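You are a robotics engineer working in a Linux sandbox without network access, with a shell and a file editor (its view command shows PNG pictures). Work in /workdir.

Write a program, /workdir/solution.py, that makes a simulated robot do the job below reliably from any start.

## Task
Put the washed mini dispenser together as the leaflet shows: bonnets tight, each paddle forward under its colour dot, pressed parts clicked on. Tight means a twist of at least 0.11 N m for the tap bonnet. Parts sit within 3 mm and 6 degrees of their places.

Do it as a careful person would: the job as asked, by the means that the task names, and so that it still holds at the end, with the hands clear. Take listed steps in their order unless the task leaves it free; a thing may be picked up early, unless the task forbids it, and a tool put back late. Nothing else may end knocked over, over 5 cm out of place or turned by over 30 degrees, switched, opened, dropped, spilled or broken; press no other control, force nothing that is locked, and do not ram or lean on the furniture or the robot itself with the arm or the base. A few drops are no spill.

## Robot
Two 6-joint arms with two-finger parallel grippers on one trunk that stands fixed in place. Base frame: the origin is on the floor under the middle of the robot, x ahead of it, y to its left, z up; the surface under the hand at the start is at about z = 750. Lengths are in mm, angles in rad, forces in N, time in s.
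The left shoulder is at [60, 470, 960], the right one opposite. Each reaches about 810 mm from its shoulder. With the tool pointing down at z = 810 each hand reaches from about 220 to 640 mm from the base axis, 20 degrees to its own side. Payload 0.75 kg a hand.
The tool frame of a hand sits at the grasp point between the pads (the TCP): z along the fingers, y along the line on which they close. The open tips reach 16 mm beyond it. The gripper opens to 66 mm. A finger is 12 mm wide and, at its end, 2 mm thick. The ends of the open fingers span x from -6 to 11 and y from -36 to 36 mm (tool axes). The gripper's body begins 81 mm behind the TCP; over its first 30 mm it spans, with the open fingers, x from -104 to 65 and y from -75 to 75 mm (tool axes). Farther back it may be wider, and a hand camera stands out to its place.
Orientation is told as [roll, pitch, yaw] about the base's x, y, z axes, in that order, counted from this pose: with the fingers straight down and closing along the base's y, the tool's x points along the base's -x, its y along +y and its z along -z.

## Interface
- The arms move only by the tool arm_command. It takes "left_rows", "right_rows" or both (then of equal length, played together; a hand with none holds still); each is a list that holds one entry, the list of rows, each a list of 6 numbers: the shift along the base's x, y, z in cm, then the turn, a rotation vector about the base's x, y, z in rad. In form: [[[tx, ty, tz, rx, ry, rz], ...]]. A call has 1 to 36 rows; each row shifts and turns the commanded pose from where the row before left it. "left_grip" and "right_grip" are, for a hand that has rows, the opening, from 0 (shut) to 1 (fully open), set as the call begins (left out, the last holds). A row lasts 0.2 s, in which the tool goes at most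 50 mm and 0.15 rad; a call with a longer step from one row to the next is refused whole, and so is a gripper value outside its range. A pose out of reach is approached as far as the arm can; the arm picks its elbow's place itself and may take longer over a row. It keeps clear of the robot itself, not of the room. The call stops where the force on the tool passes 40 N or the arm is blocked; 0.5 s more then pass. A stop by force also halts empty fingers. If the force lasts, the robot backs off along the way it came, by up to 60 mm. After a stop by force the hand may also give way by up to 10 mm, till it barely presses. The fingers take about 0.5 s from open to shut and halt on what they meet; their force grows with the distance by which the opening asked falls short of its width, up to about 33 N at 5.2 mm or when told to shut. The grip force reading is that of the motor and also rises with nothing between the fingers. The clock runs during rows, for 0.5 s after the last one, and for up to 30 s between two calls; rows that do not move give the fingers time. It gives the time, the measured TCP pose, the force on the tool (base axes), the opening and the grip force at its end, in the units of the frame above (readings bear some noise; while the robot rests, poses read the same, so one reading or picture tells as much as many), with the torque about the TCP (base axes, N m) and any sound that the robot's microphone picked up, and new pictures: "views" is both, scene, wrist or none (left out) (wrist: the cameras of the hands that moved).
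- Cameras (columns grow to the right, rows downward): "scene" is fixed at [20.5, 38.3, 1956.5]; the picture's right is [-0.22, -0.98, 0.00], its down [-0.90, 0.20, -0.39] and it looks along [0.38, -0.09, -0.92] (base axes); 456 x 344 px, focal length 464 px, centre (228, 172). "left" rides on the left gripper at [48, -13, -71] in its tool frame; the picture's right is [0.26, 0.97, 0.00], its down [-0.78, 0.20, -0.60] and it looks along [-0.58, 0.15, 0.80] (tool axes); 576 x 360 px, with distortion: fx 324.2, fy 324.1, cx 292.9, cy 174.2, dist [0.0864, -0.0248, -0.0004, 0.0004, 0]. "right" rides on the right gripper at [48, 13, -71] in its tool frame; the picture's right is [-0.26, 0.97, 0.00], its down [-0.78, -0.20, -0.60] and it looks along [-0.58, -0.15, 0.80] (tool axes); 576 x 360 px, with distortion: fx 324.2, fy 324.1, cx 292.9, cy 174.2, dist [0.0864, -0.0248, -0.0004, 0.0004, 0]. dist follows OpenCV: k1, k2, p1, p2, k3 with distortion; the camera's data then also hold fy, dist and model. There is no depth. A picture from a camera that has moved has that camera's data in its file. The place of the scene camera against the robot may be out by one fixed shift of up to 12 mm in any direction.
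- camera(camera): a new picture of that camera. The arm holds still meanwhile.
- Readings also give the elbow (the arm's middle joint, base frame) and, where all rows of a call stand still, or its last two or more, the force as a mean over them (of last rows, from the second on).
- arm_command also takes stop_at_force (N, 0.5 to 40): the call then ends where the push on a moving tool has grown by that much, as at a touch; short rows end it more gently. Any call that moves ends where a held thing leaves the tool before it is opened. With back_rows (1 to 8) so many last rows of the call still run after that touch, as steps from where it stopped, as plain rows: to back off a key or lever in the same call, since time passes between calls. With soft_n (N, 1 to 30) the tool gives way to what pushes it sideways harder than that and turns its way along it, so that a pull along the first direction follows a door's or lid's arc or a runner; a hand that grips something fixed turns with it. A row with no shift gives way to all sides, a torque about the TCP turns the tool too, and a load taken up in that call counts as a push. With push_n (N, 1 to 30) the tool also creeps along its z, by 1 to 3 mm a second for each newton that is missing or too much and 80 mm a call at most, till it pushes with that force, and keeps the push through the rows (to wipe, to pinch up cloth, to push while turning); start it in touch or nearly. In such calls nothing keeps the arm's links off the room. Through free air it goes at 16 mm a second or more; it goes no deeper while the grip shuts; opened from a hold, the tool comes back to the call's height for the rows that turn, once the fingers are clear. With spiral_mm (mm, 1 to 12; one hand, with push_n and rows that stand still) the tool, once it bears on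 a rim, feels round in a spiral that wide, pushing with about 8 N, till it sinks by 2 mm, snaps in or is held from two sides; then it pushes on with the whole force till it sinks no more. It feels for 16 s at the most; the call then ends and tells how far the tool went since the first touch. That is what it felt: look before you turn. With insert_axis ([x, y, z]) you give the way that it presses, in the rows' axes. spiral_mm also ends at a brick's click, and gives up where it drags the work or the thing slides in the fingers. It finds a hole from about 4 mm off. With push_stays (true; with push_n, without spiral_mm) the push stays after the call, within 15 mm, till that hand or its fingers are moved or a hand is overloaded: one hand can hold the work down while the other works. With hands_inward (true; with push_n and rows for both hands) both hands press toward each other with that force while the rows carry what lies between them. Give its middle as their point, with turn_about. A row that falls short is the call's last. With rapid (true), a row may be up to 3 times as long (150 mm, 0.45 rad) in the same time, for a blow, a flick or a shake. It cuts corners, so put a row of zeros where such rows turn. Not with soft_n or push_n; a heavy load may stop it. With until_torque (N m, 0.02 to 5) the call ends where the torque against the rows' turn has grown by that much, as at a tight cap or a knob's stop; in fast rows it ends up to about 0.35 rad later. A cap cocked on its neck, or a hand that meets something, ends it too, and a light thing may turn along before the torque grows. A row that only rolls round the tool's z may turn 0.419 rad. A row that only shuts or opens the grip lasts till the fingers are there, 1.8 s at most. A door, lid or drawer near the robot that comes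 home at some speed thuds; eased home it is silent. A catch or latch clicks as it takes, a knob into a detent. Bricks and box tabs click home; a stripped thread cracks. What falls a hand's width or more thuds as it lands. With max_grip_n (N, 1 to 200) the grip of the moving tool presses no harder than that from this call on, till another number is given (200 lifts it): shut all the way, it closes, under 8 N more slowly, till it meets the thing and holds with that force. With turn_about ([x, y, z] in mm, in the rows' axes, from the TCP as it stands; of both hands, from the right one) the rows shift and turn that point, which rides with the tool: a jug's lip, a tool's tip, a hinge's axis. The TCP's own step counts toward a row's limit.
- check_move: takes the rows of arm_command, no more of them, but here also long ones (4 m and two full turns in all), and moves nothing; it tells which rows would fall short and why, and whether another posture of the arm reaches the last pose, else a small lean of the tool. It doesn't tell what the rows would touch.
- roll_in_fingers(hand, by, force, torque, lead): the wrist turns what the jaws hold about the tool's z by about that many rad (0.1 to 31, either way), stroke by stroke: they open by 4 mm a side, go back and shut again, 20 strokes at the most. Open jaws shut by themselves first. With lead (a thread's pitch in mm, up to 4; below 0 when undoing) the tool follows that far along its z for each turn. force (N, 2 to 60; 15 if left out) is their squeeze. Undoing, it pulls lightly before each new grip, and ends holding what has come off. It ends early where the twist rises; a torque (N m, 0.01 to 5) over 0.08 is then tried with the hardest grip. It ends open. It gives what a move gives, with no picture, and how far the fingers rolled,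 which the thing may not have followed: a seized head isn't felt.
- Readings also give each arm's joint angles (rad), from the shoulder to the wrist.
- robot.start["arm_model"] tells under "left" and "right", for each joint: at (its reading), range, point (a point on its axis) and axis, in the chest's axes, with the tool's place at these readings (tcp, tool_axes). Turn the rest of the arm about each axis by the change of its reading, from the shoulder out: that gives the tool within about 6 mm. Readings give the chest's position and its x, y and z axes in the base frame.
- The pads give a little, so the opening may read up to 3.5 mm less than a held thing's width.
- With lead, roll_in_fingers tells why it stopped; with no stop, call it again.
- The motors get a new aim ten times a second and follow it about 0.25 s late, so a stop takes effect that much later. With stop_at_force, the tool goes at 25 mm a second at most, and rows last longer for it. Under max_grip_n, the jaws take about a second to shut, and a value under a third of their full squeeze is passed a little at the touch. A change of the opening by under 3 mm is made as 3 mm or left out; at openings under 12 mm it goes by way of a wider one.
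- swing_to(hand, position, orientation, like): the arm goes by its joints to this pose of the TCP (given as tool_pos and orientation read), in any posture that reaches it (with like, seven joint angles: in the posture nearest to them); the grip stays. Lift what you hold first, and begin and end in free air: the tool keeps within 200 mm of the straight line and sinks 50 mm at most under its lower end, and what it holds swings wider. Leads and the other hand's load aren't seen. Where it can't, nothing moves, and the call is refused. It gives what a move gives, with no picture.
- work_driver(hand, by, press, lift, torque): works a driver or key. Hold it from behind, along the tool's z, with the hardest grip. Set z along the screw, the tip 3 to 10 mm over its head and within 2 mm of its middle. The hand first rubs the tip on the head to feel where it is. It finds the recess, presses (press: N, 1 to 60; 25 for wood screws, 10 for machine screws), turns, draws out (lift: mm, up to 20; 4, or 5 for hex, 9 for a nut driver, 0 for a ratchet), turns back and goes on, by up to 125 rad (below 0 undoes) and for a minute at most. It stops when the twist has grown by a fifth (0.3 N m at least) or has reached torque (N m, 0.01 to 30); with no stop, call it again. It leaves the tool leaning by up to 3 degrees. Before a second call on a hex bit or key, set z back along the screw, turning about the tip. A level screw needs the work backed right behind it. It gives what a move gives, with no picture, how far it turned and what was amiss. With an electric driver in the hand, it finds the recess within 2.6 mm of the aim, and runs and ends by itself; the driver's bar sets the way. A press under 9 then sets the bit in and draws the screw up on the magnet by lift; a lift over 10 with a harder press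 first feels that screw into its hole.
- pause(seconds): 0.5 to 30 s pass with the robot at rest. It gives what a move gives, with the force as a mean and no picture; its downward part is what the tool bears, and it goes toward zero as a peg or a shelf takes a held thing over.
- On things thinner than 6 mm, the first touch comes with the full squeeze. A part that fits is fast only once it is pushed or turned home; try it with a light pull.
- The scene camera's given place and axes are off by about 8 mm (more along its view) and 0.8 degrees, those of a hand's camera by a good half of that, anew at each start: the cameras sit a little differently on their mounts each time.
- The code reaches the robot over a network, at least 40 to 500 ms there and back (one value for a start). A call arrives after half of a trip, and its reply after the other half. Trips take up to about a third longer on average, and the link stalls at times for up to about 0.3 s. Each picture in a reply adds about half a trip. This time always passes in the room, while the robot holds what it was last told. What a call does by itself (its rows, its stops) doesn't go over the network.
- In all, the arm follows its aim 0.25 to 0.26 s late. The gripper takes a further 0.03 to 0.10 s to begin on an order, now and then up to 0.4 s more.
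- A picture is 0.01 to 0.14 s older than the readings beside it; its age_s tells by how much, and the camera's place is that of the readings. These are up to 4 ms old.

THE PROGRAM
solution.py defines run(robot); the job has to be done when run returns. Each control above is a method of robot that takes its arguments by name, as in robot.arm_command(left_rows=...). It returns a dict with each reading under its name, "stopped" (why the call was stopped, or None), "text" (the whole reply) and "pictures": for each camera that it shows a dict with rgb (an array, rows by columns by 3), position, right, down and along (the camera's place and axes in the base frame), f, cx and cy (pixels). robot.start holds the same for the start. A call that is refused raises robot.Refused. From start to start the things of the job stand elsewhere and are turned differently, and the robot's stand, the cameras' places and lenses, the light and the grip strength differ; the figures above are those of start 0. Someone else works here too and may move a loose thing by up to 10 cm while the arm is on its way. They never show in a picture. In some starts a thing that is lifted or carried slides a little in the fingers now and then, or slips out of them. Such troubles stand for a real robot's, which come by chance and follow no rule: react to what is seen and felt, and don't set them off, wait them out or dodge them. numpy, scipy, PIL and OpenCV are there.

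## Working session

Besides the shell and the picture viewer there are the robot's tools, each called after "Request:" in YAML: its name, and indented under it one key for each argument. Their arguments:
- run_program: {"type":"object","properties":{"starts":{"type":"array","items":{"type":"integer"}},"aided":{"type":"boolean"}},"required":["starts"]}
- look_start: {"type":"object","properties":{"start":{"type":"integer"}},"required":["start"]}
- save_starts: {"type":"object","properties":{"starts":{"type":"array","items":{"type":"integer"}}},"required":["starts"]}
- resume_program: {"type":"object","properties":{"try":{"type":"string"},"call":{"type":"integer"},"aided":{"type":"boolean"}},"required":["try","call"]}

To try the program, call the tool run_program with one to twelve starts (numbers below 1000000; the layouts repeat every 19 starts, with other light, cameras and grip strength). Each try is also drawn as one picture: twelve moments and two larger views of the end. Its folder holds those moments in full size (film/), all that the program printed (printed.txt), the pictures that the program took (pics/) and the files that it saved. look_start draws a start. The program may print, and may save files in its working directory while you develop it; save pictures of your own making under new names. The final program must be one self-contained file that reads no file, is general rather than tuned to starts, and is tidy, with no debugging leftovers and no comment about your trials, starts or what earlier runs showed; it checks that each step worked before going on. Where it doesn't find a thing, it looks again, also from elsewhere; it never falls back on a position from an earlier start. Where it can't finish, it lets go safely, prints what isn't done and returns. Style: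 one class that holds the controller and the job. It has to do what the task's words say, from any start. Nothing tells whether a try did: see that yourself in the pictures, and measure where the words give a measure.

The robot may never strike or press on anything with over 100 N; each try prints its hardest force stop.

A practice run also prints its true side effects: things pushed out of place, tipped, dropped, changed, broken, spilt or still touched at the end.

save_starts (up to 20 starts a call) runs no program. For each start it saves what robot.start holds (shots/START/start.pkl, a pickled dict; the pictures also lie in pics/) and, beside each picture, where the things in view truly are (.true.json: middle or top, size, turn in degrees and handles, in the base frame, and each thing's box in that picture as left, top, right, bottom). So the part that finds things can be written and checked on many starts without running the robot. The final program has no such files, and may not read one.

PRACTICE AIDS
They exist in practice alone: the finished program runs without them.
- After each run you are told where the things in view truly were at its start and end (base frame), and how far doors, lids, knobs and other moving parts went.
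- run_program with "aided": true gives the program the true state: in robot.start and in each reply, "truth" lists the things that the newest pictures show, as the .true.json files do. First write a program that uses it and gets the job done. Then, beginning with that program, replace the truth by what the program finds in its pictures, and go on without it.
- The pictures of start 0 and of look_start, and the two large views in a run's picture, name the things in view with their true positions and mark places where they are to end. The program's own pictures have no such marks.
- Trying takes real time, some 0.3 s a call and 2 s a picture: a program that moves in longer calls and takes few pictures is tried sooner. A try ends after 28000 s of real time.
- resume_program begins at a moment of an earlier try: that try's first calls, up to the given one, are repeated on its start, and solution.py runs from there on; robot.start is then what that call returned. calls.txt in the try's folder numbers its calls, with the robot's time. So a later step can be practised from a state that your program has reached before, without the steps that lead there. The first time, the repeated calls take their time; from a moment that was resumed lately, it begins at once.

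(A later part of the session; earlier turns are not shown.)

```bash
cd /workdir && cat src/h_job.py; cat dev/mk.sh dev/x10.py dev/xc.py dev/devkit.py
```

```text
    # ------------------------------------------------------------ fitting parts

    def place(self, seat, offset=(0, 0, 0)):
        """The pose of a part in its seat, or that far off it."""
        return self.where(seat.base) @ seat.pose @ frame(offset)

    def misfit(self, part, seat):
        """The step from a seat to the part, in the seat's frame; turns in which the part looks the same don't count."""
        pose = inv(self.place(seat)) @ self.where(part)
        period = 2 * np.pi / (part.kind.turns or 1000)
        return np.r_[pose[:3, 3], pose[:2, 2], (heading(pose[:2, 0]) + period / 2) % period - period / 2]

    def bring(self, arm, part, seat):
        """Holds the part just over where it enters its seat. If it has shifted in the fingers, the way is planned anew."""
        def joints(height):
            tool = self.tool_for(arm, part, self.place(seat, seat.entry - 3 * UP) @ spin)
            return self.above(arm, tool, self.foot(arm, part), height)

        def check():
            view = self.snap(arm)
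            self.check_dispenser(view, seat.base)
            return self.inspect(view, part)

        for _ in range(4):
            spin = self.best_spin(arm, part, self.place(seat, seat.stop))
            if spin is None or not (self.travel(arm, joints(28)) and check()):
                return False
            self.state_of('seen', arm, part, seat)
            if np.abs(joints(28) - arm.joints).max() > 0.15:
                continue
            self.follow(arm, [joints(14)], pace=5.0)
            self.steer(arm, self.foot(arm, part), self.place(seat, seat.entry + 5 * UP)[:3, 3])
            if not check():
                return False
            self.state_of('seen', arm, part, seat)
            if norm(self.misfit(part, seat)[3:5]) < 3.5 * DEG:
                break
        if norm(self.misfit(part, seat)[3:5]) > 7 * DEG:
            return False
        twist = self.misfit(part, seat)[5] / self.where(arm)[2, 2]
        if abs(twist) > 0.5 * DEG:
            self.follow(arm, [arm.joints - twist * np.eye(6)[5]], pace=3.0)
        off = self.settle(arm, self.foot(arm, part), self.place(seat, seat.entry + 3 * UP)[:3, 3])
        self.state_of('settled', arm, part, seat)
        return off < 2

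    def lower(self, arm, part, seat, drop, force, aside=0):
        """Takes the held part that much farther down, pushing with that force if it meets something. Gives its height."""
        offset = np.r_[seat.stop[:2], max(self.misfit(part, seat)[2] - drop, seat.stop[2])]
        self.steer(arm, self.foot(arm, part), self.place(seat, offset + aside)[:3, 3], -force * UP)
        self.state_of(f'lower {drop} {force} {aside}', arm, part, seat)
        return self.misfit(part, seat)[2] - seat.stop[2]

    def insert(self, arm, part, seat):
        """Takes the held part from its seat's entry to where the hand lets go. On the rim it feels round for the way in."""
        rim = 2.2 if part.name in ("bonnet", "grille") else max(3.5, 0.5 * (seat.entry - seat.stop)[2])
        force, height, asides = 0, self.misfit(part, seat)[2] - seat.stop[2], list(ring(3, 0, sides=6))
        while height > 2 and force < 8 and self.holds(arm, part):
            before, height = height, self.lower(arm, part, seat, 8, force)
            while force and asides and height > max(before - 1, rim):
                height = self.lower(arm, part, seat, 8, 2, asides.pop())
            force += 2.5 * (before - height < 2)
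        return height < rim and self.holds(arm, part)

    def press(self, part, seat):
        """Presses a part down with the shut fingertips till it clicks, or is down and doesn't yield to the full force."""
        arm = self.right
        top, height = carried(self.place(seat), part.shape.high * UP), max(self.misfit(part, seat)[2], 0)
        tool = self.best_tool(arm, top, HEEL, 0, part)
        if tool is None or not self.travel(arm, self.above(arm, tool, HEEL, height + 14), grip=0):
            return
        self.settle(arm, HEEL, top + (height + 4) * UP, within=1.5, tries=2)
        for force in PUSHES:
            if not self.fast:
                self.steer(arm, HEEL, top, -force * UP)
                self.state_of(f'press {force} {carried(self.where(arm), HEEL) - top}', arm)
        self.relax(arm)
        self.loosen(part, doubts(0.5, 5, 1, 0))
        self.follow(arm, [self.lifted(arm, arm.joints, HEEL, 30)], pace=10.0)
        if self.confirm(arm, part) and self.misfit(part, seat)[2] < 0.8:
            self.fast = True

    def push_in(self, part, seat):
        """Pushes the pan home with the shut fingertips."""
        arm, ahead, way = self.right, self.place(seat)[:3, 0], -self.misfit(part, seat)[0]
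        tool = self.best_tool(arm, self.place(seat, (part.shape.low[0], 0, 13))[:3, 3], TOE, 0, part, -(way + 12) * ahead)
        if tool is None or not self.travel(arm, self.joints_for(arm, frame(-(way + 12) * ahead) @ tool), grip=0):
            return
        for force in (2, 6):
            self.glide(arm, tool, force=force * ahead, pace=4.0)
            self.state_of(f'push in {force} {step_to(tool, self.where(arm)) * DG} {self.true("pan")} {self.true("mini disp")}', arm)
        short = min(step_to(tool, self.where(arm))[:3] @ ahead + 1, 0)
        self.put(part, seat.pose @ frame((short, 0, 0)), doubts(1.5, 0.5, 0.5, 1), seat.base)
        self.glide(arm, frame(-25 * ahead + 20 * UP) @ self.where(arm), pace=10.0)
        self.confirm(arm, part)

    def best_stroke(self, part, seat):
        """The arm, and the tool's poses in a bonnet's frame, for a long stroke with a well bent elbow and little lean."""
        choices, angles = [], np.arange(8, -9, -1) * STROKE_STEP
        for arm in (self.right, self.left):
            tree = self.obstacles(arm, but=part)
            for lean in LEANS:
                tools = np.array([frame(part.kind.hold) @ tool_axes(angle, lean) @ frame(-HUB) for angle in angles])
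                able = self.merits(arm, self.place(seat) @ tools, part.kind.width + 10, tree) > -np.inf
                elbow = self.joints_for(arm, self.place(seat, seat.stop) @ tools)[:, 2]
                able &= elbow > BENT + 0.4 * lean
                runs = np.cumsum(~able)
                able &= runs == np.bincount(runs, able).argmax()
                merit = min(able.sum(), 10) + able.sum() / 10 - 5 * lean - 10 * (1 - elbow[able].min(initial=1)) - (arm is self.left)
                choices.append((merit, arm, tools[able]))
        self.log('strokes', [(c[1].name[0], len(c[2]), round(float(c[0]), 1)) for c in choices])
        return max(choices, key=lambda choice: choice[0])[1:]

    def screw(self, part, seat):
        """Turns a bonnet down stroke by stroke, till it has gone its whole thread and has twice resisted the twist.

        The free strokes tell the wrist's own friction. The last strokes are short, as fingers that slip drag the dispenser.
        """
        def seen_height():
            height = self.misfit(part, seat)[2]
            return THREAD if height > THREAD - 0.5 else height - 1

        def tools():
            steps = np.clip((2 * np.pi * height / PITCH - 0.1) // STROKE_STEP, 3, len(stroke))
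            return self.place(seat, max(height, 0) * UP) @ stroke[:int(steps) + 1]

        arm, stroke = self.best_stroke(part, seat)
        width, height, resisted, free = part.kind.width + 10, seen_height(), 0, [0.03]
        if len(stroke) < 4 or not self.travel(arm, self.above(arm, tools()[0], HUB, 25), grip=width):
            return
        for count in range(50):
            if count % 4 == 0 or resisted or height < -1.5:
                view = self.snap(arm)
                self.check_dispenser(view, but=part)
                if not self.track(view, part, doubts(1, 4, 1, 0)):
                    break
                self.log('bonnet', self.misfit(part, seat) * DG)
                if seen_height() > max(height, 0) + 1:
                    height, resisted = seen_height(), 0
                self.fast = resisted > 1 or height < -1.5
                if self.fast:
                    break
                self.settle(arm, HUB, carried(tools()[0], HUB), within=1.5 if count else 1.0, tries=2)
            path = self.joints_for(arm, tools())
            turned = self.follow(arm, path, force=-3 * UP, grip=0, wait=4, rest=1, max_grip_n=SQUEEZE["bonnet"])
            twist = -self.where(arm)[:3, 2] @ self.reply[arm.name + "_torque"] - np.median(free)
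            self.state_of(f'stroke {count} {height:.1f} twist {twist + np.median(free):.2f} off {carried(inv(self.place(seat)) @ self.where(arm), HUB)} {self.true("bonnet", self.place(seat)[:3, 3])} {self.true("mini disp")}', arm)
            if not (turned and self.holds(arm, part)):
                break
            cocked = twist > 2 * TIGHT and height > THREAD / 2
            resisted += twist > TIGHT and height < 0.5
            if twist <= TIGHT and not resisted:
                free.append(twist + np.median(free))
            height -= (not cocked) * PITCH * (len(path) - 1) * STROKE_STEP / (2 * np.pi)
            self.loosen(self.dispenser, doubts(0.5, 0, 0, 0.2))
            self.put(part, seat.pose @ frame(max(height, 0) * UP), doubts(0.2, 1, 0.5, 0.1), seat.base)
            self.follow(arm, path[-2::-1], grip=0 if cocked else width, wait=2, rest=1)
        self.withdraw(arm, width)
        if not self.fast:
            self.look_over()
            self.confirm(self.right, part)

    def fetch(self, part, seat):
        """Gets a part into a hand. False if that failed, or if the part first had to be set down in better reach."""
        goal = self.place(seat, seat.stop)
        plan = self.best_plan(part, self.resting(part), goal)
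        if part.parent is None and plan.merit < 0.5 and self.relay(part, goal, plan.merit):
            return False
        if plan.merit > -np.inf and self.take(part, plan):
            return True
        self.free_hand(plan.arm)
        return False

    def set_in(self, part, seat):
        """Takes the held part into its seat, presses it if the fingers can follow it home, and lets go."""
        arm = part.parent
        for _ in range(2):
            if not self.bring(arm, part, seat):
                break
            if self.insert(arm, part, seat) or not self.holds(arm, part):
                self.fast = False
                for force in PUSHES if seat.way == "press" and not seat.stop[2] else ():
                    if self.holds(arm, part) and not self.fast:
                        self.lower(arm, part, seat, 3, force)
                self.release(arm, part, self.place(seat, seat.stop * (seat.way != "lay"))[2, 3], seat.base)
                return
            self.relax(arm)
        self.relax(arm)
        self.free_hand(arm)
        self.look_over()

    def entered(self, part, seat):
        """Whether a part stands in its seat's mouth, and only has to be made fast."""
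        if part.parent is not seat.base or seat.way == "lay":
            return False
        misfit = self.misfit(part, seat)
        engaged = self.fast or (seat.way == "screw" and misfit[2] < THREAD / 2)
        near = (np.abs(misfit[:5]) < [40 if seat.way == "slide" else 5, 5, 12, 0.15, 0.15]).all()
        return (engaged or near) and abs(misfit[5]) < ASKEW

    def seated(self, part, seat):
        """Whether a part shows in its seat. A click or a rising twist is needed where due, and vouches for the last millimetres."""
        if part.parent is not seat.base:
            return False
        misfit, due = self.misfit(part, seat), seat.way in ("press", "screw")
        self.log('misfit', part.name, misfit * DG, self.fast, self.true(part.name, self.where(part)[:3, 3]), self.true('mini disp'))
        slack = 2 if due or part.name == "spring" else 1
        return ((self.fast or not due) and norm(misfit[:3]) < 2.8 * slack
                and norm(misfit[3:5]) < 5 * slack * DEG and abs(misfit[5]) < ASKEW)

    def fit(self, seat):
        """Fits a part in its seat, trying anew after what goes wrong. False if that didn't work."""
        spares = [seat.part] if seat.part else [part for part in self.parts if part.name == seat.name and part not in self.fitted()]
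        self.fast = seat.part is not None
        for _ in range(12):
            part = min(spares, key=lambda part: (part.anchor is None, part.parent is None))
            if self.seated(part, seat):
                seat.part = part
                return True
            if part.anchor is None and not self.locate(part):
                break
            if self.entered(part, seat):
                {"press": self.press, "slide": self.push_in, "screw": self.screw}[seat.way](part, seat)
            elif part.parent in (self.left, self.right) or self.fetch(part, seat):
                self.set_in(part, seat)
        seat.part = None
        return False

    # ------------------------------------------------------------ the job

    def seats(self):
        """The leaflet's steps. entry is where a part first meets its seat, and stop where the hand lets go of it."""
        def seat(name, place, way, entry, stop=(0, 0, 0), base=self.dispenser):
            return Record(name=name, base=base, pose=frame(place), way=way, entry=np.array(entry), stop=np.array(stop), part=None)

        def at_taps(name, height, way, entry, stop=0):
            return [seat(name.format(colour), (*tap[:2], height), way, entry * UP, stop * UP) for colour, tap in TAPS.items()]

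        collar, pan = self.parts[1], self.parts[4]
        return [seat("baffle", PEG - 14.5 * UP, "press", 15 * UP, 8 * UP), seat("collar", TANK - 39 * UP, "lay", 14 * UP),
                seat("spike", 8 * UP, "press", 14 * UP, base=collar), seat("filter", BOSS - 8.8 * UP, "press", 10 * UP),
                seat("pan", (-89.2, 0, 8), "slide", (-26, 0, 10), (-26, 0, 0)), seat("grille", 18 * UP, "lay", 6 * UP, base=pan),
                *at_taps("plunger", 150, "lay", 17), *at_taps("spring", 164.3, "lay", 38, 8),
                *at_taps("bonnet", 158.8, "screw", 21, THREAD), *at_taps("{} paddle", 186.2, "press", 16)]

    def get_bearings(self):
        """Finds the dispenser and its parts, and learns the errors of arms and cameras on the way."""
        for arm in (self.left, self.right):
            self.calibrate_camera(arm)
        if not self.find_dispenser(self.right):
            return False
        for arm, parts in ((self.right, self.parts[4:]), (self.left, self.parts[:4])):
            self.calibrate(arm, VIEWS[arm.name])
            if arm is self.right:
                self.put(self.surroundings, frame(self.where(self.dispenser)[:3, 3]), doubts(0.1, 0.1, 0.01, 0.01))
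            self.survey(arm, carried(self.where(self.surroundings), SPOTS[arm.name][:9]), parts)
        return True

    def draw_near(self):
        """Slides the dispenser toward the right arm where its tank is too far off."""
        pose = self.where(self.dispenser)
        beyond = norm((carried(pose, TANK) - SHOULDER["right"] - self.state[self.right.index[6:9]])[:2]) - TANK_REACH
        self.log('beyond', beyond)
        if beyond > 15:
            self.shift(self.right, pose[:3, :3] @ [-0.96, -0.4, 0] * beyond)

    def slide_back(self):
        """Slides the dispenser back to near where it stood."""
        for _ in range(2):
            way = step_to(self.where(self.dispenser), self.where(self.surroundings))[:3] * [1, 1, 0]
            self.log('displaced', way)
            if norm(way) > 32:
                self.shift(self.right, way - 22 * unit(way))

    def recheck(self):
        """Looks whether the parts that a later touch can shift are still in their places, and puts them right."""
        self.look_over()
        return all(self.fit(seat) for seat in self.steps if seat.part and seat.name in PLAY)

    def do_step(self, seat):
        """One step of the leaflet. The dispenser goes back before the pan goes in."""
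        if seat.name == "pan":
            self.slide_back()
        return self.fit(seat) and (seat.name not in ("grille", "blue paddle") or self.recheck())

    def work(self):
        """Does the job, takes the hands away, and gives the steps that aren't done."""
        if self.get_bearings():
            self.checkpoint('surveyed')
            self.draw_near()
            all(self.do_step(seat) for seat in self.steps)
        for arm in (self.right, self.left):
            self.free_hand(arm)
            self.park(arm)
        return [seat for seat in self.steps if not seat.part]
#!/bin/bash
cd /workdir; cat src/[a-y]_*.py dev/devkit.py dev/xc.py dev/$1.py > solution.py; python3 -c "import solution"

def experiment(j):
    left = j.work(); j.log('LEFT' if left else 'FINISHED', [s.name for s in left]); print('left', [s.name for s in left])
def steps_from(j, first, last=14):
    if all(j.do_step(seat) for seat in j.steps[first:last]): j.log('FINISHED')
    j.park(j.right); j.snap(j.right)


import pickle, time, traceback, os
np.set_printoptions(linewidth=200, suppress=True, precision=2)
DG = np.array([1, 1, 1, 57.3, 57.3, 57.3])


class Loader(pickle.Unpickler):
    def persistent_load(s, i): return Record


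class Counted:
    def __init__(s, robot):
        s.robot, s.start, s.Refused, s.n, s.calls, s.truth, s.owner = robot, robot.start, robot.Refused, 0, [], {}, None
        s.note(robot.start)

    def note(s, r):
        for t in r.get('truth') or []:
            L = s.truth.setdefault(t['name'], [])
            L[:] = [u for u in L if np.linalg.norm(np.subtract(u['centre'], t['centre'])) > 12 and t['name'] in ('tap spring', 'tap plunger', 'tap bonnet', 'parts tray')][-3:] + [t]

    def __getattr__(s, name):
        f = getattr(s.robot, name)
        def g(**kw):
            t = time.time(); r = f(**kw); s.n += 1; s.note(r)
            s.calls.append(dict(n=s.n, name=name, kw=kw, real=time.time() - t, reply={k: v for k, v in r.items() if k != 'pictures'}))
            for l in r['text'].split('\n'):
                if s.owner and not l.startswith(('t:', 'left_', 'right_', 'chest', 'right joints', 'left joints', 'taken', 'stops so far')): s.owner.log('   >>', l[:300])
            return r
        return g


class Dev(Assembler):
    def __init__(s, robot):
        s.pics = []; s.tag = ''; s.t0 = time.time(); s.lines = open('dev.txt', 'w')
        super().__init__(Counted(robot))

    def log(s, *a):
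        print(f"[{s.robot.n} {time.time()-s.t0:.0f}s]", *a, file=s.lines, flush=True)

    def take_view(s, arm, **k):
        v = super().take_view(arm, **k); picture = s.reply['pictures'][arm.name]; v.no = len(s.pics)
        s.pics.append(dict(tag=s.tag, h=arm.name, pic=picture, n=s.robot.n, width=arm.width, joints=arm.joints, cam=s.where(arm.camera), tool=s.where(arm), fits=[],
                           things={i: s.where(t) for i, t in enumerate(s.things) if t.anchor is not None}, truth=s.robot.calls[-1]['reply'].get('truth') if s.robot.calls else None))
        return v

    def observe(s, view, thing, *a, **k):
        ok = super().observe(view, thing, *a, **k); f = s.last_fit; name = getattr(thing, 'name', 'fingers')
        s.log('pic', view.no, view.arm.name, name, 'OK' if ok else 'NO', f and f"share {f.share:.2f} n {f.count} surprise {f.surprise:.1f} step {f.step*DG}")
        s.pics[view.no]['fits'].append((name, bool(ok), inv(s.where(view.arm.camera)) @ s.where(thing)))
        s.pics[view.no]['cam'] = s.where(view.arm.camera); s.pics[view.no]['tool'] = s.where(view.arm)
        return ok

    def state_of(s, tag, arm, part=None, goal=None):
        r = s.reply
        s.log(tag, 'F', np.array(r[arm.name + '_contact_force']), 'w', arm.width, 'q3 %.2f' % arm.joints[2], 'lag', ((arm.aim - command(arm.joints)) * 1e3).round(),
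              *(['part', (s.misfit(part, goal) if isinstance(goal, Record) else step_to(goal, s.where(part))) * DG] if part else []), 'Tz', r[arm.name + '_torque'][2], s.true(part.name, s.where(part)[:3, 3]) if part else '', '')

    def true(s, name, near=None):
        L = [t for t in s.reply.get('truth') or [] if name in t['name']]
        if near is not None: L = sorted(L, key=lambda t: norm(t['centre'] - near))[:1]
        return ' '.join(f"<{t['centre']} yaw {t.get('yaw')} tilt {t.get('tilt')} z {t.get('foot_top_z')}>" for t in L)

    def checkpoint(s, name):
        d = {k: v for k, v in vars(s).items() if k not in ('robot', 'pics', 'lines', 't0', 'last_fit')}
        pickle.dump(d, open(f'cp_{s.robot.n}.pkl', 'wb')); s.log('CHECKPOINT', name, s.robot.n)

    def do_step(s, seat):
        k = [q is seat for q in s.steps].index(True); s.tag = seat.name; s.log('STEP', k, s.tag)
        ok = super().do_step(seat)
        if ok: s.checkpoint(f'done {k} {s.tag}')
        else: s.log('FAILED', k); print('FAILED', k, s.tag)
        return ok

    def dump(s):
        pickle.dump(dict(pics=s.pics, calls=s.robot.calls, start=s.robot.start), open('log.pkl', 'wb'))


def run(robot):
    if globals().get('RESUME'):
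        j = Dev.__new__(Dev); j.pics = []; j.fast = False; j.t0 = time.time(); j.lines = open('dev.txt', 'w'); j.robot = Counted(robot)
        vars(j).update(Loader(open('/workdir/runs/' + RESUME + '.pkl', 'rb')).load()); j.robot.n = int(RESUME.split('_')[-1])
        for p in j.parts: p.kind = KINDS[p.name]; p.shape = p.kind.pinched if p.parent in (j.left, j.right) else p.kind.shape
        j.dispenser.shape = dispenser_model()
    else:
        j = Dev(robot)
    j.robot.owner = j
    try:
        experiment(j)
    except Exception:
        traceback.print_exc(); j.log(traceback.format_exc())
    j.dump(); print('calls', j.robot.n, 'pics', len(j.pics), 'real', round(time.time() - j.t0))
```

```bash
cd /workdir && cat dev/st.sh dev/cl.py dev/g6.py dev/tt.py dev/s3.py dev/load.py dev/sum.py
```

```text
#!/bin/bash
# st.sh RUN step [exclude] : one step's log, compact
sed -n "/STEP $2 /,/STEP $(($2+1)) /p" /workdir/runs/$1/dev.txt | sed 's/  */ /g; s/\[ /[/g; s/ \]/]/g; s/ [0-9]*s\]/]/; s/\.0\b//g; s/ tilt 0 z \[[0-9, ]*\]//g; s/ surprise / s/' | grep -v "${3:-dispenser OK\|route\|NO None\|spot }" | cut -c1-${4:-210}
# cl.py RUN a:b : calls in detail
import pickle,sys,numpy as np
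np.set_printoptions(linewidth=200,suppress=True,precision=2)
log=pickle.load(open(f'/workdir/runs/{sys.argv[1]}/log.pkl','rb'))
a,b=(int(x) for x in sys.argv[2].split(':')); h=sys.argv[3] if len(sys.argv)>3 else 'right'
for c in log['calls']:
    if a<=c['n']<=b:
        r=c['reply']; kw=dict(c['kw']); rows=np.array(kw.pop(h+'_rows',[[[0]*6]])[0]); 
        print(c['n'],'rows',len(rows),'sum',rows.sum(0)*[10,10,10,57.3,57.3,57.3],{k:v for k,v in kw.items() if 'rows' not in k},'\n     pos',r[h+'_tool_pos'],'ori',np.array(r[h+'_orientation'])*57.3,'F',r[h+'_contact_force'],'w',r[h+'_gripper_width'],'q',np.delete(r[h+'_joint angles'],2).round(3).tolist(),r.get('heard'),r['stopped'])
        if len(sys.argv)>4: print(rows*[10,10,10,57.3,57.3,57.3])
# search of one part in logged survey pictures
exec(open('/workdir/dev/c2.py').read().split('for n,st in starts')[0])
def restore(st,p,skip):
    j=Assembler(Fake(st)); arm=getattr(j,p['h']); arm.width=p['width']; arm.joints=p['joints']
    arm.anchor=p['tool']; arm.camera.anchor=inv(p['tool'])@p['cam']; j.state[:]=0; j.cover*=1e-4
    arm.index=arm.index[:6]
    for i,T in p['things'].items():
        if j.things[i].name not in skip: j.put(j.things[i],T,doubts(.5,.5,.1,.1))
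    j.put(j.surroundings,frame(p['things'][0][:3,3]),doubts(.1,.1,.1,.1))
    v=prepare(p['pic']); v.arm=arm; j.mask_fingers(v)
    bright = v.tint[v.smooth[..., 1] > np.median(v.smooth[..., 1])]
    return j,v
if __name__=='__main__':
  name=sys.argv[1]
  for run in sys.argv[2:]:
    log=pickle.load(open(f'/workdir/runs/{run}/log.pkl','rb')); st=log['start']
    P=[(i,p) for i,p in enumerate(log['pics']) if p['h']=='right' and p['tag']=='' and 1 in p['things']]
    W=[p for p in log['pics'] if p['h']=='right' and p['tag']=='' and 1 not in p['things']][2:]
    vs=[prepare(p['pic']) for p in W]; white=np.mean([np.median(v.tint[v.smooth[..., 1] > np.median(v.smooth[..., 1])],axis=0) for v in vs],0)
    for i,p in P:
        j,v=restore(st,p,[name]); v.arm.white=white; part=[q for q in j.parts if q.name==name][0]; t=time.time(); j.last_fit=None
        ok=j.search(v,part); tr=[u for u in p['truth'] or [] if name in u['name']]
        print(run,i,ok,f'{time.time()-t:.1f}s',*( [f'{j.last_fit.share:.2f}',j.last_fit.count,j.where(part)[:3,3],round(heading(j.where(part)[:2,0])/DEG)] if ok else []),[(u['centre'],u['yaw']) for u in tr])
# tt.py RUN name[,name] : changes of the truth
import pickle,sys,numpy as np
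log=pickle.load(open(f'/workdir/runs/{sys.argv[1]}/log.pkl','rb')); last={}
a,b=(int(x) for x in sys.argv[3].split(':')) if len(sys.argv)>3 else (0,9999)
for c in log['calls']:
    for name in sys.argv[2].split(','):
        k=[(t['centre'],t.get('yaw'),t.get('tilt'),t.get('foot_top_z')) for t in c['reply'].get('truth') or [] if name in t['name']]
        if k and last.get(name)!=k:
            if a<=c['n']<=b: print(c['n'],name,str(k).replace('.0',''),'tool',np.round(c['reply']['right_tool_pos']),c['reply']['right_gripper_width'])
            last[name]=k
# s3.py RUN idx,idx,... [cols] [zoomname] : pictures with the fitted models drawn
exec(open('/workdir/dev/load.py').read())
log=pickle.load(open(f'/workdir/runs/{sys.argv[1]}/log.pkl','rb')); P=log['pics']
idx=[int(a) for a in sys.argv[2].split(',')] if ':' not in sys.argv[2] else list(range(*[int(a) for a in sys.argv[2].split(':')]))
cols=int(sys.argv[3]) if len(sys.argv)>3 else 2
zn=sys.argv[4] if len(sys.argv)>4 else None
DM=dispenser_model(); L=[]; lab=[]
for i in idx:
    p=P[i]; v=prepare(p['pic'])
    items=[(KINDS[n].pinched if T[2,3]<135 and n=='plunger' else KINDS[n].shape if n in KINDS else DM,T,()) for n,ok,T in p['fits'] if n!='fingers']
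    if zn:
        for n,ok,T in p['fits']:
            if n==zn: L+=[zoom(v,KINDS[n].shape,T,size=300,pad=1.5,show=False),zoom(v,KINDS[n].shape,T,size=300,pad=1.5)]; lab+=[f"{i} n{p['n']}",ok]; break
    else: L.append(overlay(v,items,scale=1 if len(idx)>2 else 1.5)); lab.append(f"{i} n{p['n']}")
tile(L,cols,labels=lab)
import sys,glob,pickle,time,os
os.environ.setdefault('OMP_NUM_THREADS','1')
sys.path.insert(0,'/workdir/dev')
SRC=''.join(open(f).read() for f in sorted(glob.glob('/workdir/src/[a-y]_*.py')))
open('/workdir/tmp/all.py','w').write(SRC)
exec(compile(SRC,'/workdir/tmp/all.py','exec'))
np.set_printoptions(linewidth=200,suppress=True,precision=2)
DG=np.array([1,1,1,57.3,57.3,57.3])
def overlay(view,items,box=None,scale=2,rot=True,gain=True,dots=True):
    """items: (shape, pose in camera, blockers)"""
    im=view.rgb.copy()
    if box is None: box=(0,0,576,360)
    x0,y0,x1,y1=[int(v) for v in box]; x0=max(x0,0);y0=max(y0,0)
    im=im[y0:y1,x0:x1]
    if gain: im=255*np.clip(im/np.percentile(im,99.7),0,1)**0.85
    fr=view.free[y0:y1,x0:x1]; im[(fr==0)&(cv2.dilate(fr,np.ones((3,3)))>0)]=(255,160,0)
    im=cv2.resize(im.astype(np.uint8),None,fx=scale,fy=scale,interpolation=cv2.INTER_CUBIC)
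    for sh,T,bl in items:
        P,_=outline(view,sh,T,bl,count=900,spacing=max(7/scale,1.2))
        for u in project(view,P): cv2.circle(im,np.int32(((u-[x0,y0]+.5)*scale-.5)*16),13,(255,0,255),-1,cv2.LINE_AA,4)
    return np.ascontiguousarray(im[::-1,::-1]) if rot else im
def zoom(view,sh,T,bl=(),size=380,pad=1.25,show=True):
    u=project(view,carried(T,sh.points)); c=(u.min(0)+u.max(0))/2; h=max((u.max(0)-u.min(0)).max()/2*pad,14)
    return overlay(view,[(sh,T,bl)] if show else [],(*(c-h),*(c+h)),size/(2*h))
def tile(L,cols,out='/workdir/tmp/a.png',labels=None):
    h=max(i.shape[0] for i in L); w=max(i.shape[1] for i in L)
    S=np.zeros(((len(L)+cols-1)//cols*h,cols*w,3),np.uint8)
    for i,im in enumerate(L):
        S[i//cols*h:i//cols*h+im.shape[0],i%cols*w:i%cols*w+im.shape[1]]=im
        if labels: cv2.putText(S,str(labels[i]),(i%cols*w+4,i//cols*h+16),0,0.5,(255,255,0),1)
    cv2.imwrite(out,S[...,::-1])
import sys,re
for run in sys.argv[1:]:
    txt=open(f'/workdir/runs/{run}/dev.txt').read()
    parts=re.split(r'(?=\[\d+ \d+s\] STEP \d+)',txt); out=[]
    for k,p in enumerate(parts):
        ns=[int(a) for a in re.findall(r'^\[(\d+) ',p,re.M)]
        f=''.join(c*p.count(key) for c,key in (('g','at grasp'),('r','] relay'),('S','] strokes'),('P','] tool merit'),('!','heard: pop'),('?','] settled'),('X','stopped in'),('O','out of reach'),('T','thud'),('N','route NONE')))
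        f=re.sub(r'(.)\1{3,}',lambda m:f'{m[1]}{len(m[0])}',f)
        out.append(f"{k-1}:{ns[-1]-ns[0]}{f.replace('g?','') if k else f}")
    print(run[-3:],' '.join(out))
```

```bash
cd /workdir && python3 dev/sum.py 036_start143 036_start149 036_start137 036_start142 036_start148; python3 dev/cl.py 036_start143 200:208
```

```text
143 -1:31 0:28gP? 1:21 2:26 3:44ggr? 4:31gP? 5:88ggrXT
149 -1:33 0:75grrX
137 -1:33 0:44ggrP? 1:35ggr? 2:39ggr? 3:51ggr? 4:27gP? 5:39ggr? 6:24 7:20 8:76gg?? 9:25 10:297g6SS?7TT
142 -1:35 0:43ggrP? 1:39ggr? 2:41ggr? 3:38ggr? 4:33gPP? 5:151g4rP12??
148 -1:33 0:44ggrP? 1:21 2:41ggr? 3:41ggr? 4:27gP? 5:103ggrr
200 rows 8 sum [ -9.81  14.7  -33.37   0.5    0.72   1.04] {'right_grip': 0.36363636363636365} 
     pos [261.8, 7.2, 787.6] ori [ -0.52 -27.62 128.92] F [-2.6, -5.7, 3.7] w 23.5 q [1.002, 0.716, 1.51, 0.621, 0.846, -1.649] None None
201 rows 10 sum [ -1.73  -2.51 -16.02  -0.96  -0.17  -0.49] {} 
     pos [260.5, 5.6, 772.1] ori [  0.11 -26.93 128.58] F [-1.2, -2.8, 3.7] w 23.5 q [1.005, 0.747, 1.51, 0.62, 0.827, -1.653] None None
202 rows 7 sum [ 1.    2.17  4.57  0.61 -0.65  0.15] {} 
     pos [260.3, 6.9, 771.7] ori [ -0.52 -26.93 129.04] F [0.3, 1.0, 1.3] w 23.5 q [1.009, 0.747, 1.51, 0.621, 0.819, -1.66] None None
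203 rows 1 sum [0. 0. 0. 0. 0. 0.] {'max_grip_n': 200, 'right_grip': 0.0} 
     pos [260.5, 7.0, 771.6] ori [ -0.52 -26.87 128.81] F [3.2, 3.2, 1.2] w 6.7 q [1.009, 0.747, 1.51, 0.621, 0.817, -1.656] None None
204 rows 11 sum [ 3.26  0.52 49.52  2.43  0.19  1.24] {} 
     pos [259.8, 5.3, 803.9] ori [ -0.17 -28.02 129.9 ] F [1.1, 3.4, -5.6] w 6.7 q [0.998, 0.682, 1.51, 0.614, 0.888, -1.649] None None
205 rows 1 sum [0. 0. 0. 0. 0. 0.] {'views': 'wrist'} 
     pos [259.9, 5.4, 804.2] ori [ -0.29 -28.02 129.9 ] F [1.7, 3.7, -4.0] w 6.7 q [0.998, 0.682, 1.51, 0.614, 0.888, -1.649] None None
206 rows 36 sum [  91.9   -12.68    8.2   -10.18  -26.15 -122.34] {} 
     pos [193.2, 63.1, 908.1] ori [  2.12 -25.73 124.63] F [0.1, -0.2, -1.1] w 0.0 q [1.187, 0.588, 1.283, 0.445, 1.087, -1.171] thud stopped in row 9 (right hand): the held thing left the tool; the commanded pose is now the measured one
207 rows 2 sum [0. 0. 0. 0. 0. 0.] {} 
     pos [193.4, 62.9, 907.9] ori [  2.12 -25.61 124.51] F [2.0, 2.8, 0.7] w 0.0 q [1.187, 0.588, 1.285, 0.443, 1.086, -1.168] None None
208 rows 20 sum [  60.04 -151.     45.23   -0.54  -18.58  -68.1 ] {} 
     pos [253.7, -86.4, 950.6] ori [-12.49 -24.01  61.43] F [3.8, 8.4, -1.3] w 0.0 q [1.232, 0.077, 1.927, -0.396, 0.798, 0.436] None None
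```

```bash
cd /workdir && ls runs/036_start143 runs/036_start143/film | head -50; python3 dev/cl.py 036_start143 206:206 right 1; dev/st.sh 036_start143 5 | sed -n 1,70p | cut -c1-220; cat runs/036_start143/printed.txt | tail -20
```

```text
runs/036_start143:
calls.txt
cp_106.pkl
cp_150.pkl
cp_181.pkl
cp_31.pkl
cp_59.pkl
cp_80.pkl
dev.txt
film
film.png
log.pkl
pics
printed.txt
solution.py

runs/036_start143/film:
00_0s.png
01_23s.png
02_60s.png
03_82s.png
04_107s.png
05_167s.png
06_220s.png
07_312s.png
08_394s.png
09_493s.png
10_681s.png
11_746s.png
206 rows 36 sum [  91.9   -12.68    8.2   -10.18  -26.15 -122.34] {} 
     pos [193.2, 63.1, 908.1] ori [  2.12 -25.73 124.63] F [0.1, -0.2, -1.1] w 0.0 q [1.187, 0.588, 1.283, 0.445, 1.087, -1.171] thud stopped in row 9 (right hand): the held thing left the tool; the commanded pose is now the measured one
[[ -1.45   0.82  -3.3   -0.47  -0.09   0.13]
 [-10.71  12.91  19.69   0.2    0.11   0.17]
 [-11.52  11.74  20.03   0.16   0.07   0.11]
 [-12.25  10.53  20.33   0.13   0.04   0.05]
 [-12.9    9.27  20.6    0.11   0.01  -0.03]
 [-13.45   7.99  20.82   0.1   -0.02  -0.11]
 [-13.91   6.67  21.01   0.1   -0.05  -0.2 ]
 [  1.42  -3.37 -23.9   -2.31   0.92  -0.38]
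 [  7.08  -4.79  -7.77  -3.19   0.06  -5.66]
 [  7.2   -4.84  -7.33  -2.93  -0.09  -5.74]
 [  7.3   -4.86  -6.89  -2.67  -0.24  -5.81]
 [  7.38  -4.87  -6.44  -2.4   -0.39  -5.87]
 [  7.45  -4.85  -6.    -2.13  -0.54  -5.91]
 [  7.5   -4.81  -5.56  -1.86  -0.68  -5.93]
 [  7.53  -4.74  -5.13  -1.59  -0.82  -5.94]
 [  7.55  -4.66  -4.7   -1.31  -0.96  -5.93]
 [  7.55  -4.56  -4.28  -1.04  -1.09  -5.91]
 [  7.53  -4.43  -3.86  -0.76  -1.21  -5.88]
 [  7.5   -4.29  -3.46  -0.49  -1.32  -5.83]
 [  7.45  -4.13  -3.07  -0.22  -1.43  -5.77]
 [  7.39  -3.96  -2.68   0.05  -1.53  -5.7 ]
 [  7.3   -3.76  -2.32   0.31  -1.62  -5.61]
 [  7.21  -3.56  -1.96   0.58  -1.71  -5.51]
 [  7.09  -3.33  -1.62   0.83  -1.78  -5.4 ]
 [  6.96  -3.1   -1.3    1.09  -1.84  -5.28]
 [  6.82  -2.86  -1.     1.34  -1.9   -5.15]
 [  6.66  -2.6   -0.71   1.58  -1.94  -5.01]
 [  6.49  -2.34  -0.45   1.82  -1.97  -4.87]
 [  6.3   -2.07  -0.2    2.05  -1.99  -4.71]
 [  6.1   -1.79   0.03   2.27  -2.    -4.55]
 [  0.93   3.55   6.98   0.7   -0.24  -0.05]
 [  5.08   7.6  -10.27  -0.14   0.06  -0.04]
 [  2.32   3.38  -4.94  -0.07   0.03  -0.02]
 [  0.99   1.42  -2.14  -0.03   0.01  -0.01]
 [  0.     0.     0.     0.     0.     0.  ]
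 [  0.     0.     0.     0.     0.     0.  ]]
[181] STEP 5 grille
[181] plan right grille None
[181] plan left grille None
[181] plan right grille lean 28 here -2.8 there 2.4 q [1.17 0.77 1.36 -0.62 0.89 1.44]
[181] plan left grille None
[181] plan right grille lean 28 here 1.8 there 2.4 q [1.17 0.77 1.36 -0.62 0.89 1.44]
[181] plan left grille None
[181] plan right grille None
[181] plan left grille None
[181] plan right grille None
[181] plan left grille None
[181] plan right grille None
[181] plan left grille lean 25 here -4.3 there -1.7 q [-1.17 0.82 1.25 0.55 0.99 -1.49]
[181] plan right grille lean 28 here 1.6 there 2.4 q [1.17 0.77 1.36 -0.62 0.89 1.44]
[181] plan left grille lean 28 here 1.8 there 2.3 q [-1.19 0.82 1.27 0.62 0.98 -1.56]
[181] plan right grille lean 28 here 1.7 there 2.4 q [1.17 0.77 1.36 -0.62 0.89 1.44]
[181] plan left grille lean 28 here 1.3 there 2.3 q [-1.19 0.82 1.27 0.62 0.98 -1.56]
[181] plan right grille None
[181] plan left grille None
[181] plan right grille lean 28 here -1.4 there 2.4 q [1.17 0.77 1.36 -0.62 0.89 1.44]
[181] plan left grille lean 28 here -0.4 there 2.3 q [-1.19 0.82 1.27 0.62 0.98 -1.56]
[181] plan right grille lean 28 here -0.4 there 2.4 q [1.17 0.77 1.36 -0.62 0.89 1.44]
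[181] plan left grille lean 28 here -0.5 there 2.3 q [-1.19 0.82 1.27 0.62 0.98 -1.56]
[181] plan right grille None
[181] plan left grille lean 25 here 1.9 there -1.7 q [-1.17 0.82 1.25 0.55 0.99 -1.49]
[181] plan right grille lean 0 here 3.7 there 3.2 q [1.19 0.84 1.23 -0.03 1.09 -1.03]
[181] plan left grille None
[181] relay right -inf 2.666815579217065 [-205. 20. 0.] -55
[181] take right grille 6.9 lean 0 here 3.7 there 3.2 q [1.19 0.84 1.23 -0.03 1.09 -1.03]
[183] pic 49 right grille OK share 0.86 n 421 s0.9 step [0.61 0.16 0.02 -0.06 -0.12 0.04]
[183] pic 49 right grille OK share 0.87 n 425 s0.5 step [0.61 0.16 0.03 -0.06 -0.14 0.04]
[183] pic 49 right grille OK share 0.86 n 425 s0.4 step [0.61 0.16 0.03 -0.05 -0.14 0.04]
[187] at grasp [-0.56 1.49 0.53 0.12 -0.14 0.]
[188] width 6.7 32.9
[190] pic 50 right grille OK share 0.92 n 208 s1 step [-0.09 -0.81 0.08 -0.22 0.05 -0.03]
[190] spin merit 3.248157597013299
[192] set F [-1. -3.1 2.8] w 6.7 q3 1.23 lag [0. 21. -0. 0. -5. -2.] part [0.06 -1.17 3.75 0.12 -0.07 0.] Tz -0.02 <[252, 21, 760] yaw 35> 
[193] set F [-1. -2.5 10.7] w 6.7 q3 1.23 lag [-0. 32. 2. -0. -4. -0.] part [0.68 0.38 0.11 0.5 -0.22 0.01] Tz -0.02 <[253, 22, 757] yaw 35> 
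[197] pic 51 right grille OK share 0.94 n 414 s0.7 step [-0.32 0.42 -0.44 -0.02 -0.3 0.05]
[197] plan right grille lean 28 here 2.2 there 2.4 q [1.17 0.77 1.36 -0.62 0.89 1.43]
[197] plan left grille None
[197] take right grille 3.1 lean 28 here 2.2 there 2.4 q [1.17 0.77 1.36 -0.62 0.89 1.43]
[199] pic 52 right grille OK share 0.92 n 415 s1.8 step [0.21 -1.23 -0.31 -0.11 0.16 0.13]
[202] at grasp [1.01 0.12 -0.24 -0.19 0.24 -0.66]
[203] width 6.7 32.7
[205] pic 53 right grille OK share 0.94 n 263 s0.5 step [0.07 -0.03 0.35 0.01 -0.08 -0.08]
[205] spin merit 2.3890650131125053
[206] >> heard: thud
[206] >> stopped in row 9 (right hand): the held thing left the tool; the commanded pose is now the measured one
[209] pic 54 right pan OK share 1.00 n 207 s2.2 step [0.11 -1.4 -1.42 0.04 -0.01 0.12]
[221] pic 60 right plunger OK share 0.96 n 70 s1.3 step [-0.36 -0.03 0.95 0.43 -0.16 -0.07]
[221] pic 60 right spring OK share 0.93 n 27 s1.7 step [-0.32 -0.33 -1.27 0.39 0.06 0.08]
[223] pic 61 right bonnet OK share 0.97 n 103 s1.4 step [0.36 0.86 0.16 -0.08 0.01 -0.01]
[223] pic 61 right red paddle OK share 0.86 n 93 s1.1 step [0.02 0.28 -0.4 -0.02 0.24 0.08]
[227] pic 63 right red paddle OK share 0.91 n 108 s1.1 step [0.53 0.17 -0.45 -0.07 0.08 -0.02]
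[227] pic 63 right blue paddle OK share 0.77 n 91 s1.3 step [-0.18 -0.16 0.33 0.42 -0.55 0.05]
[229] pic 64 right spring OK share 1.00 n 31 s1 step [-0.31 -0.57 0.05 0.28 -0.17 -0.12]
[229] pic 64 right bonnet OK share 0.95 n 102 s1 step [-0.2 0.11 0.11 -0.06 -0.02 -0.06]
[235] pic 67 right plunger OK share 0.96 n 78 s0.7 step [-0.08 -0.37 0.25 0.2 -0.09 -0.07]
[235] pic 67 right spring OK share 0.94 n 33 s0.4 step [0.1 -0. 0.24 -0.23 0.05 0.03]
[235] pic 67 right bonnet OK share 0.99 n 77 s0.4 step [-0.08 -0.01 -0.02 0. 0.02 0.]
[239] pic 69 right plunger OK share 1.00 n 66 s2 step [0.55 0.57 1.33 0.16 0.01 -0.07]
[243] pic 71 right red paddle OK share 0.97 n 112 s1.5 step [-0.77 -0.38 0.5 -0.05 -0.44 -0.18]
[243] pic 71 right blue paddle OK share 0.87 n 102 s1.3 step [-0.19 0.01 0.22 -0.39 -0.63 -0.27]
[268] FAILED 5
[269] LEFT ['grille', 'plunger', 'plunger', 'spring', 'spring', 'bonnet', 'bonnet', 'red paddle', 'blue paddle']
FAILED 5 grille
left ['grille', 'plunger', 'plunger', 'spring', 'spring', 'bonnet', 'bonnet', 'red paddle', 'blue paddle']
calls 269 pics 84 real 1080
```

```bash
cd /workdir && sed -n 200,210p runs/036_start143/calls.txt | cut -c1-200; sed -n 45,52p runs/036_start149/calls.txt | cut -c1-200; python3 dev/cl.py 036_start149 44:51 left; grep -h "left the tool" runs/*/dev.txt | wc -l; grep "left the tool" runs/*/dev.txt | cut -c1-150
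```

```text
200 555.0 s arm_command
201 557.8 s arm_command
202 560.0 s arm_command
203 561.2 s arm_command
204 564.2 s arm_command
205 565.2 s arm_command
206 568.9 s arm_command
207 570.0 s arm_command
208 575.2 s arm_command
209 576.2 s arm_command
210 581.1 s arm_command
45 122.2 s arm_command
46 123.4 s arm_command
47 124.8 s arm_command
48 125.8 s arm_command
49 128.8 s arm_command
50 129.6 s arm_command
51 133.0 s arm_command
52 133.8 s arm_command
44 rows 8 sum [  0.26   4.41 -35.78   0.22   0.48   0.39] {'left_grip': 0.5} 
     pos [462.0, 253.7, 810.6] ori [ -0.97  -7.68 -14.5 ] F [1.1, -0.9, 3.7] w 33.0 q [0.499, 0.496, 1.747, -0.021, 0.764, 0.26] None None
45 rows 9 sum [  1.75  -2.28 -11.94  -0.13  -0.23  -0.15] {} 
     pos [461.5, 254.4, 795.7] ori [ -0.8   -7.11 -14.5 ] F [-5.0, 3.3, 3.6] w 33.0 q [0.501, 0.531, 1.747, -0.023, 0.742, 0.262] None None
46 rows 3 sum [ 0.19  0.07 -1.87  0.28 -0.2  -0.32] {} 
     pos [462.2, 253.7, 794.2] ori [ -0.86  -7.28 -14.5 ] F [-3.3, 1.9, 3.4] w 33.0 q [0.501, 0.534, 1.747, -0.023, 0.735, 0.262] None None
47 rows 4 sum [ 1.55 -0.86  4.44 -0.31 -0.56 -0.  ] {} 
     pos [463.8, 253.2, 794.0] ori [ -0.92  -7.79 -14.5 ] F [-1.5, 1.5, 0.0] w 33.0 q [0.501, 0.534, 1.747, -0.026, 0.726, 0.264] None None
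48 rows 1 sum [0. 0. 0. 0. 0. 0.] {'max_grip_n': 200, 'left_grip': 0.0} 
     pos [463.7, 253.1, 794.0] ori [ -0.92  -7.79 -14.44] F [-0.2, 0.4, 0.8] w 16.4 q [0.501, 0.534, 1.747, -0.026, 0.726, 0.265] None None
49 rows 10 sum [ 0.57 -2.56 47.07 -1.24 -2.02  0.16] {} 
     pos [462.5, 252.2, 828.6] ori [ -1.09  -8.71 -14.38] F [4.2, -2.1, 1.0] w 0.0 q [0.504, 0.456, 1.747, -0.026, 0.787, 0.267] None stopped in row 10 (left hand): the held thing left the tool; the commanded pose is now the measured one
50 rows 1 sum [0. 0. 0. 0. 0. 0.] {'views': 'wrist'} 
     pos [462.5, 252.3, 828.5] ori [ -1.09  -8.71 -14.32] F [2.0, -0.7, 0.7] w 0.0 q [0.504, 0.456, 1.747, -0.028, 0.787, 0.269] None None
51 rows 12 sum [-72.92  38.39  83.61   5.25   7.99 -36.71] {} 
     pos [391.7, 288.3, 907.7] ori [ -2.01   1.09 -51.4 ] F [7.9, -4.4, -2.0] w 0.0 q [0.489, 0.195, 1.843, 0.026, 1.134, -0.421] None None
7
runs/031_start3/dev.txt:[478 704s]    >> stopped in row 29 (left hand): the held thing left the tool; the commanded pose is now the measured one
runs/031_start3/dev.txt:[481 756s]    >> stopped in row 20 (left hand): the held thing left the tool; the commanded pose is now the measured one
runs/032_start107/dev.txt:[574 3192s]    >> stopped in row 7 (right hand): the held thing left the tool; the commanded pose is now the measured one
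runs/034_start114/dev.txt:[408 1383s]    >> stopped in row 7 (right hand): the held thing left the tool; the commanded pose is now the measured one
runs/034_start117/dev.txt:[432 1630s]    >> stopped in row 32 (left hand): the held thing left the tool; the commanded pose is now the measured one
runs/036_start143/dev.txt:[206 785s]    >> stopped in row 9 (right hand): the held thing left the tool; the commanded pose is now the measured one
runs/036_start149/dev.txt:[49 192s]    >> stopped in row 10 (left hand): the held thing left the tool; the commanded pose is now the measured one
```

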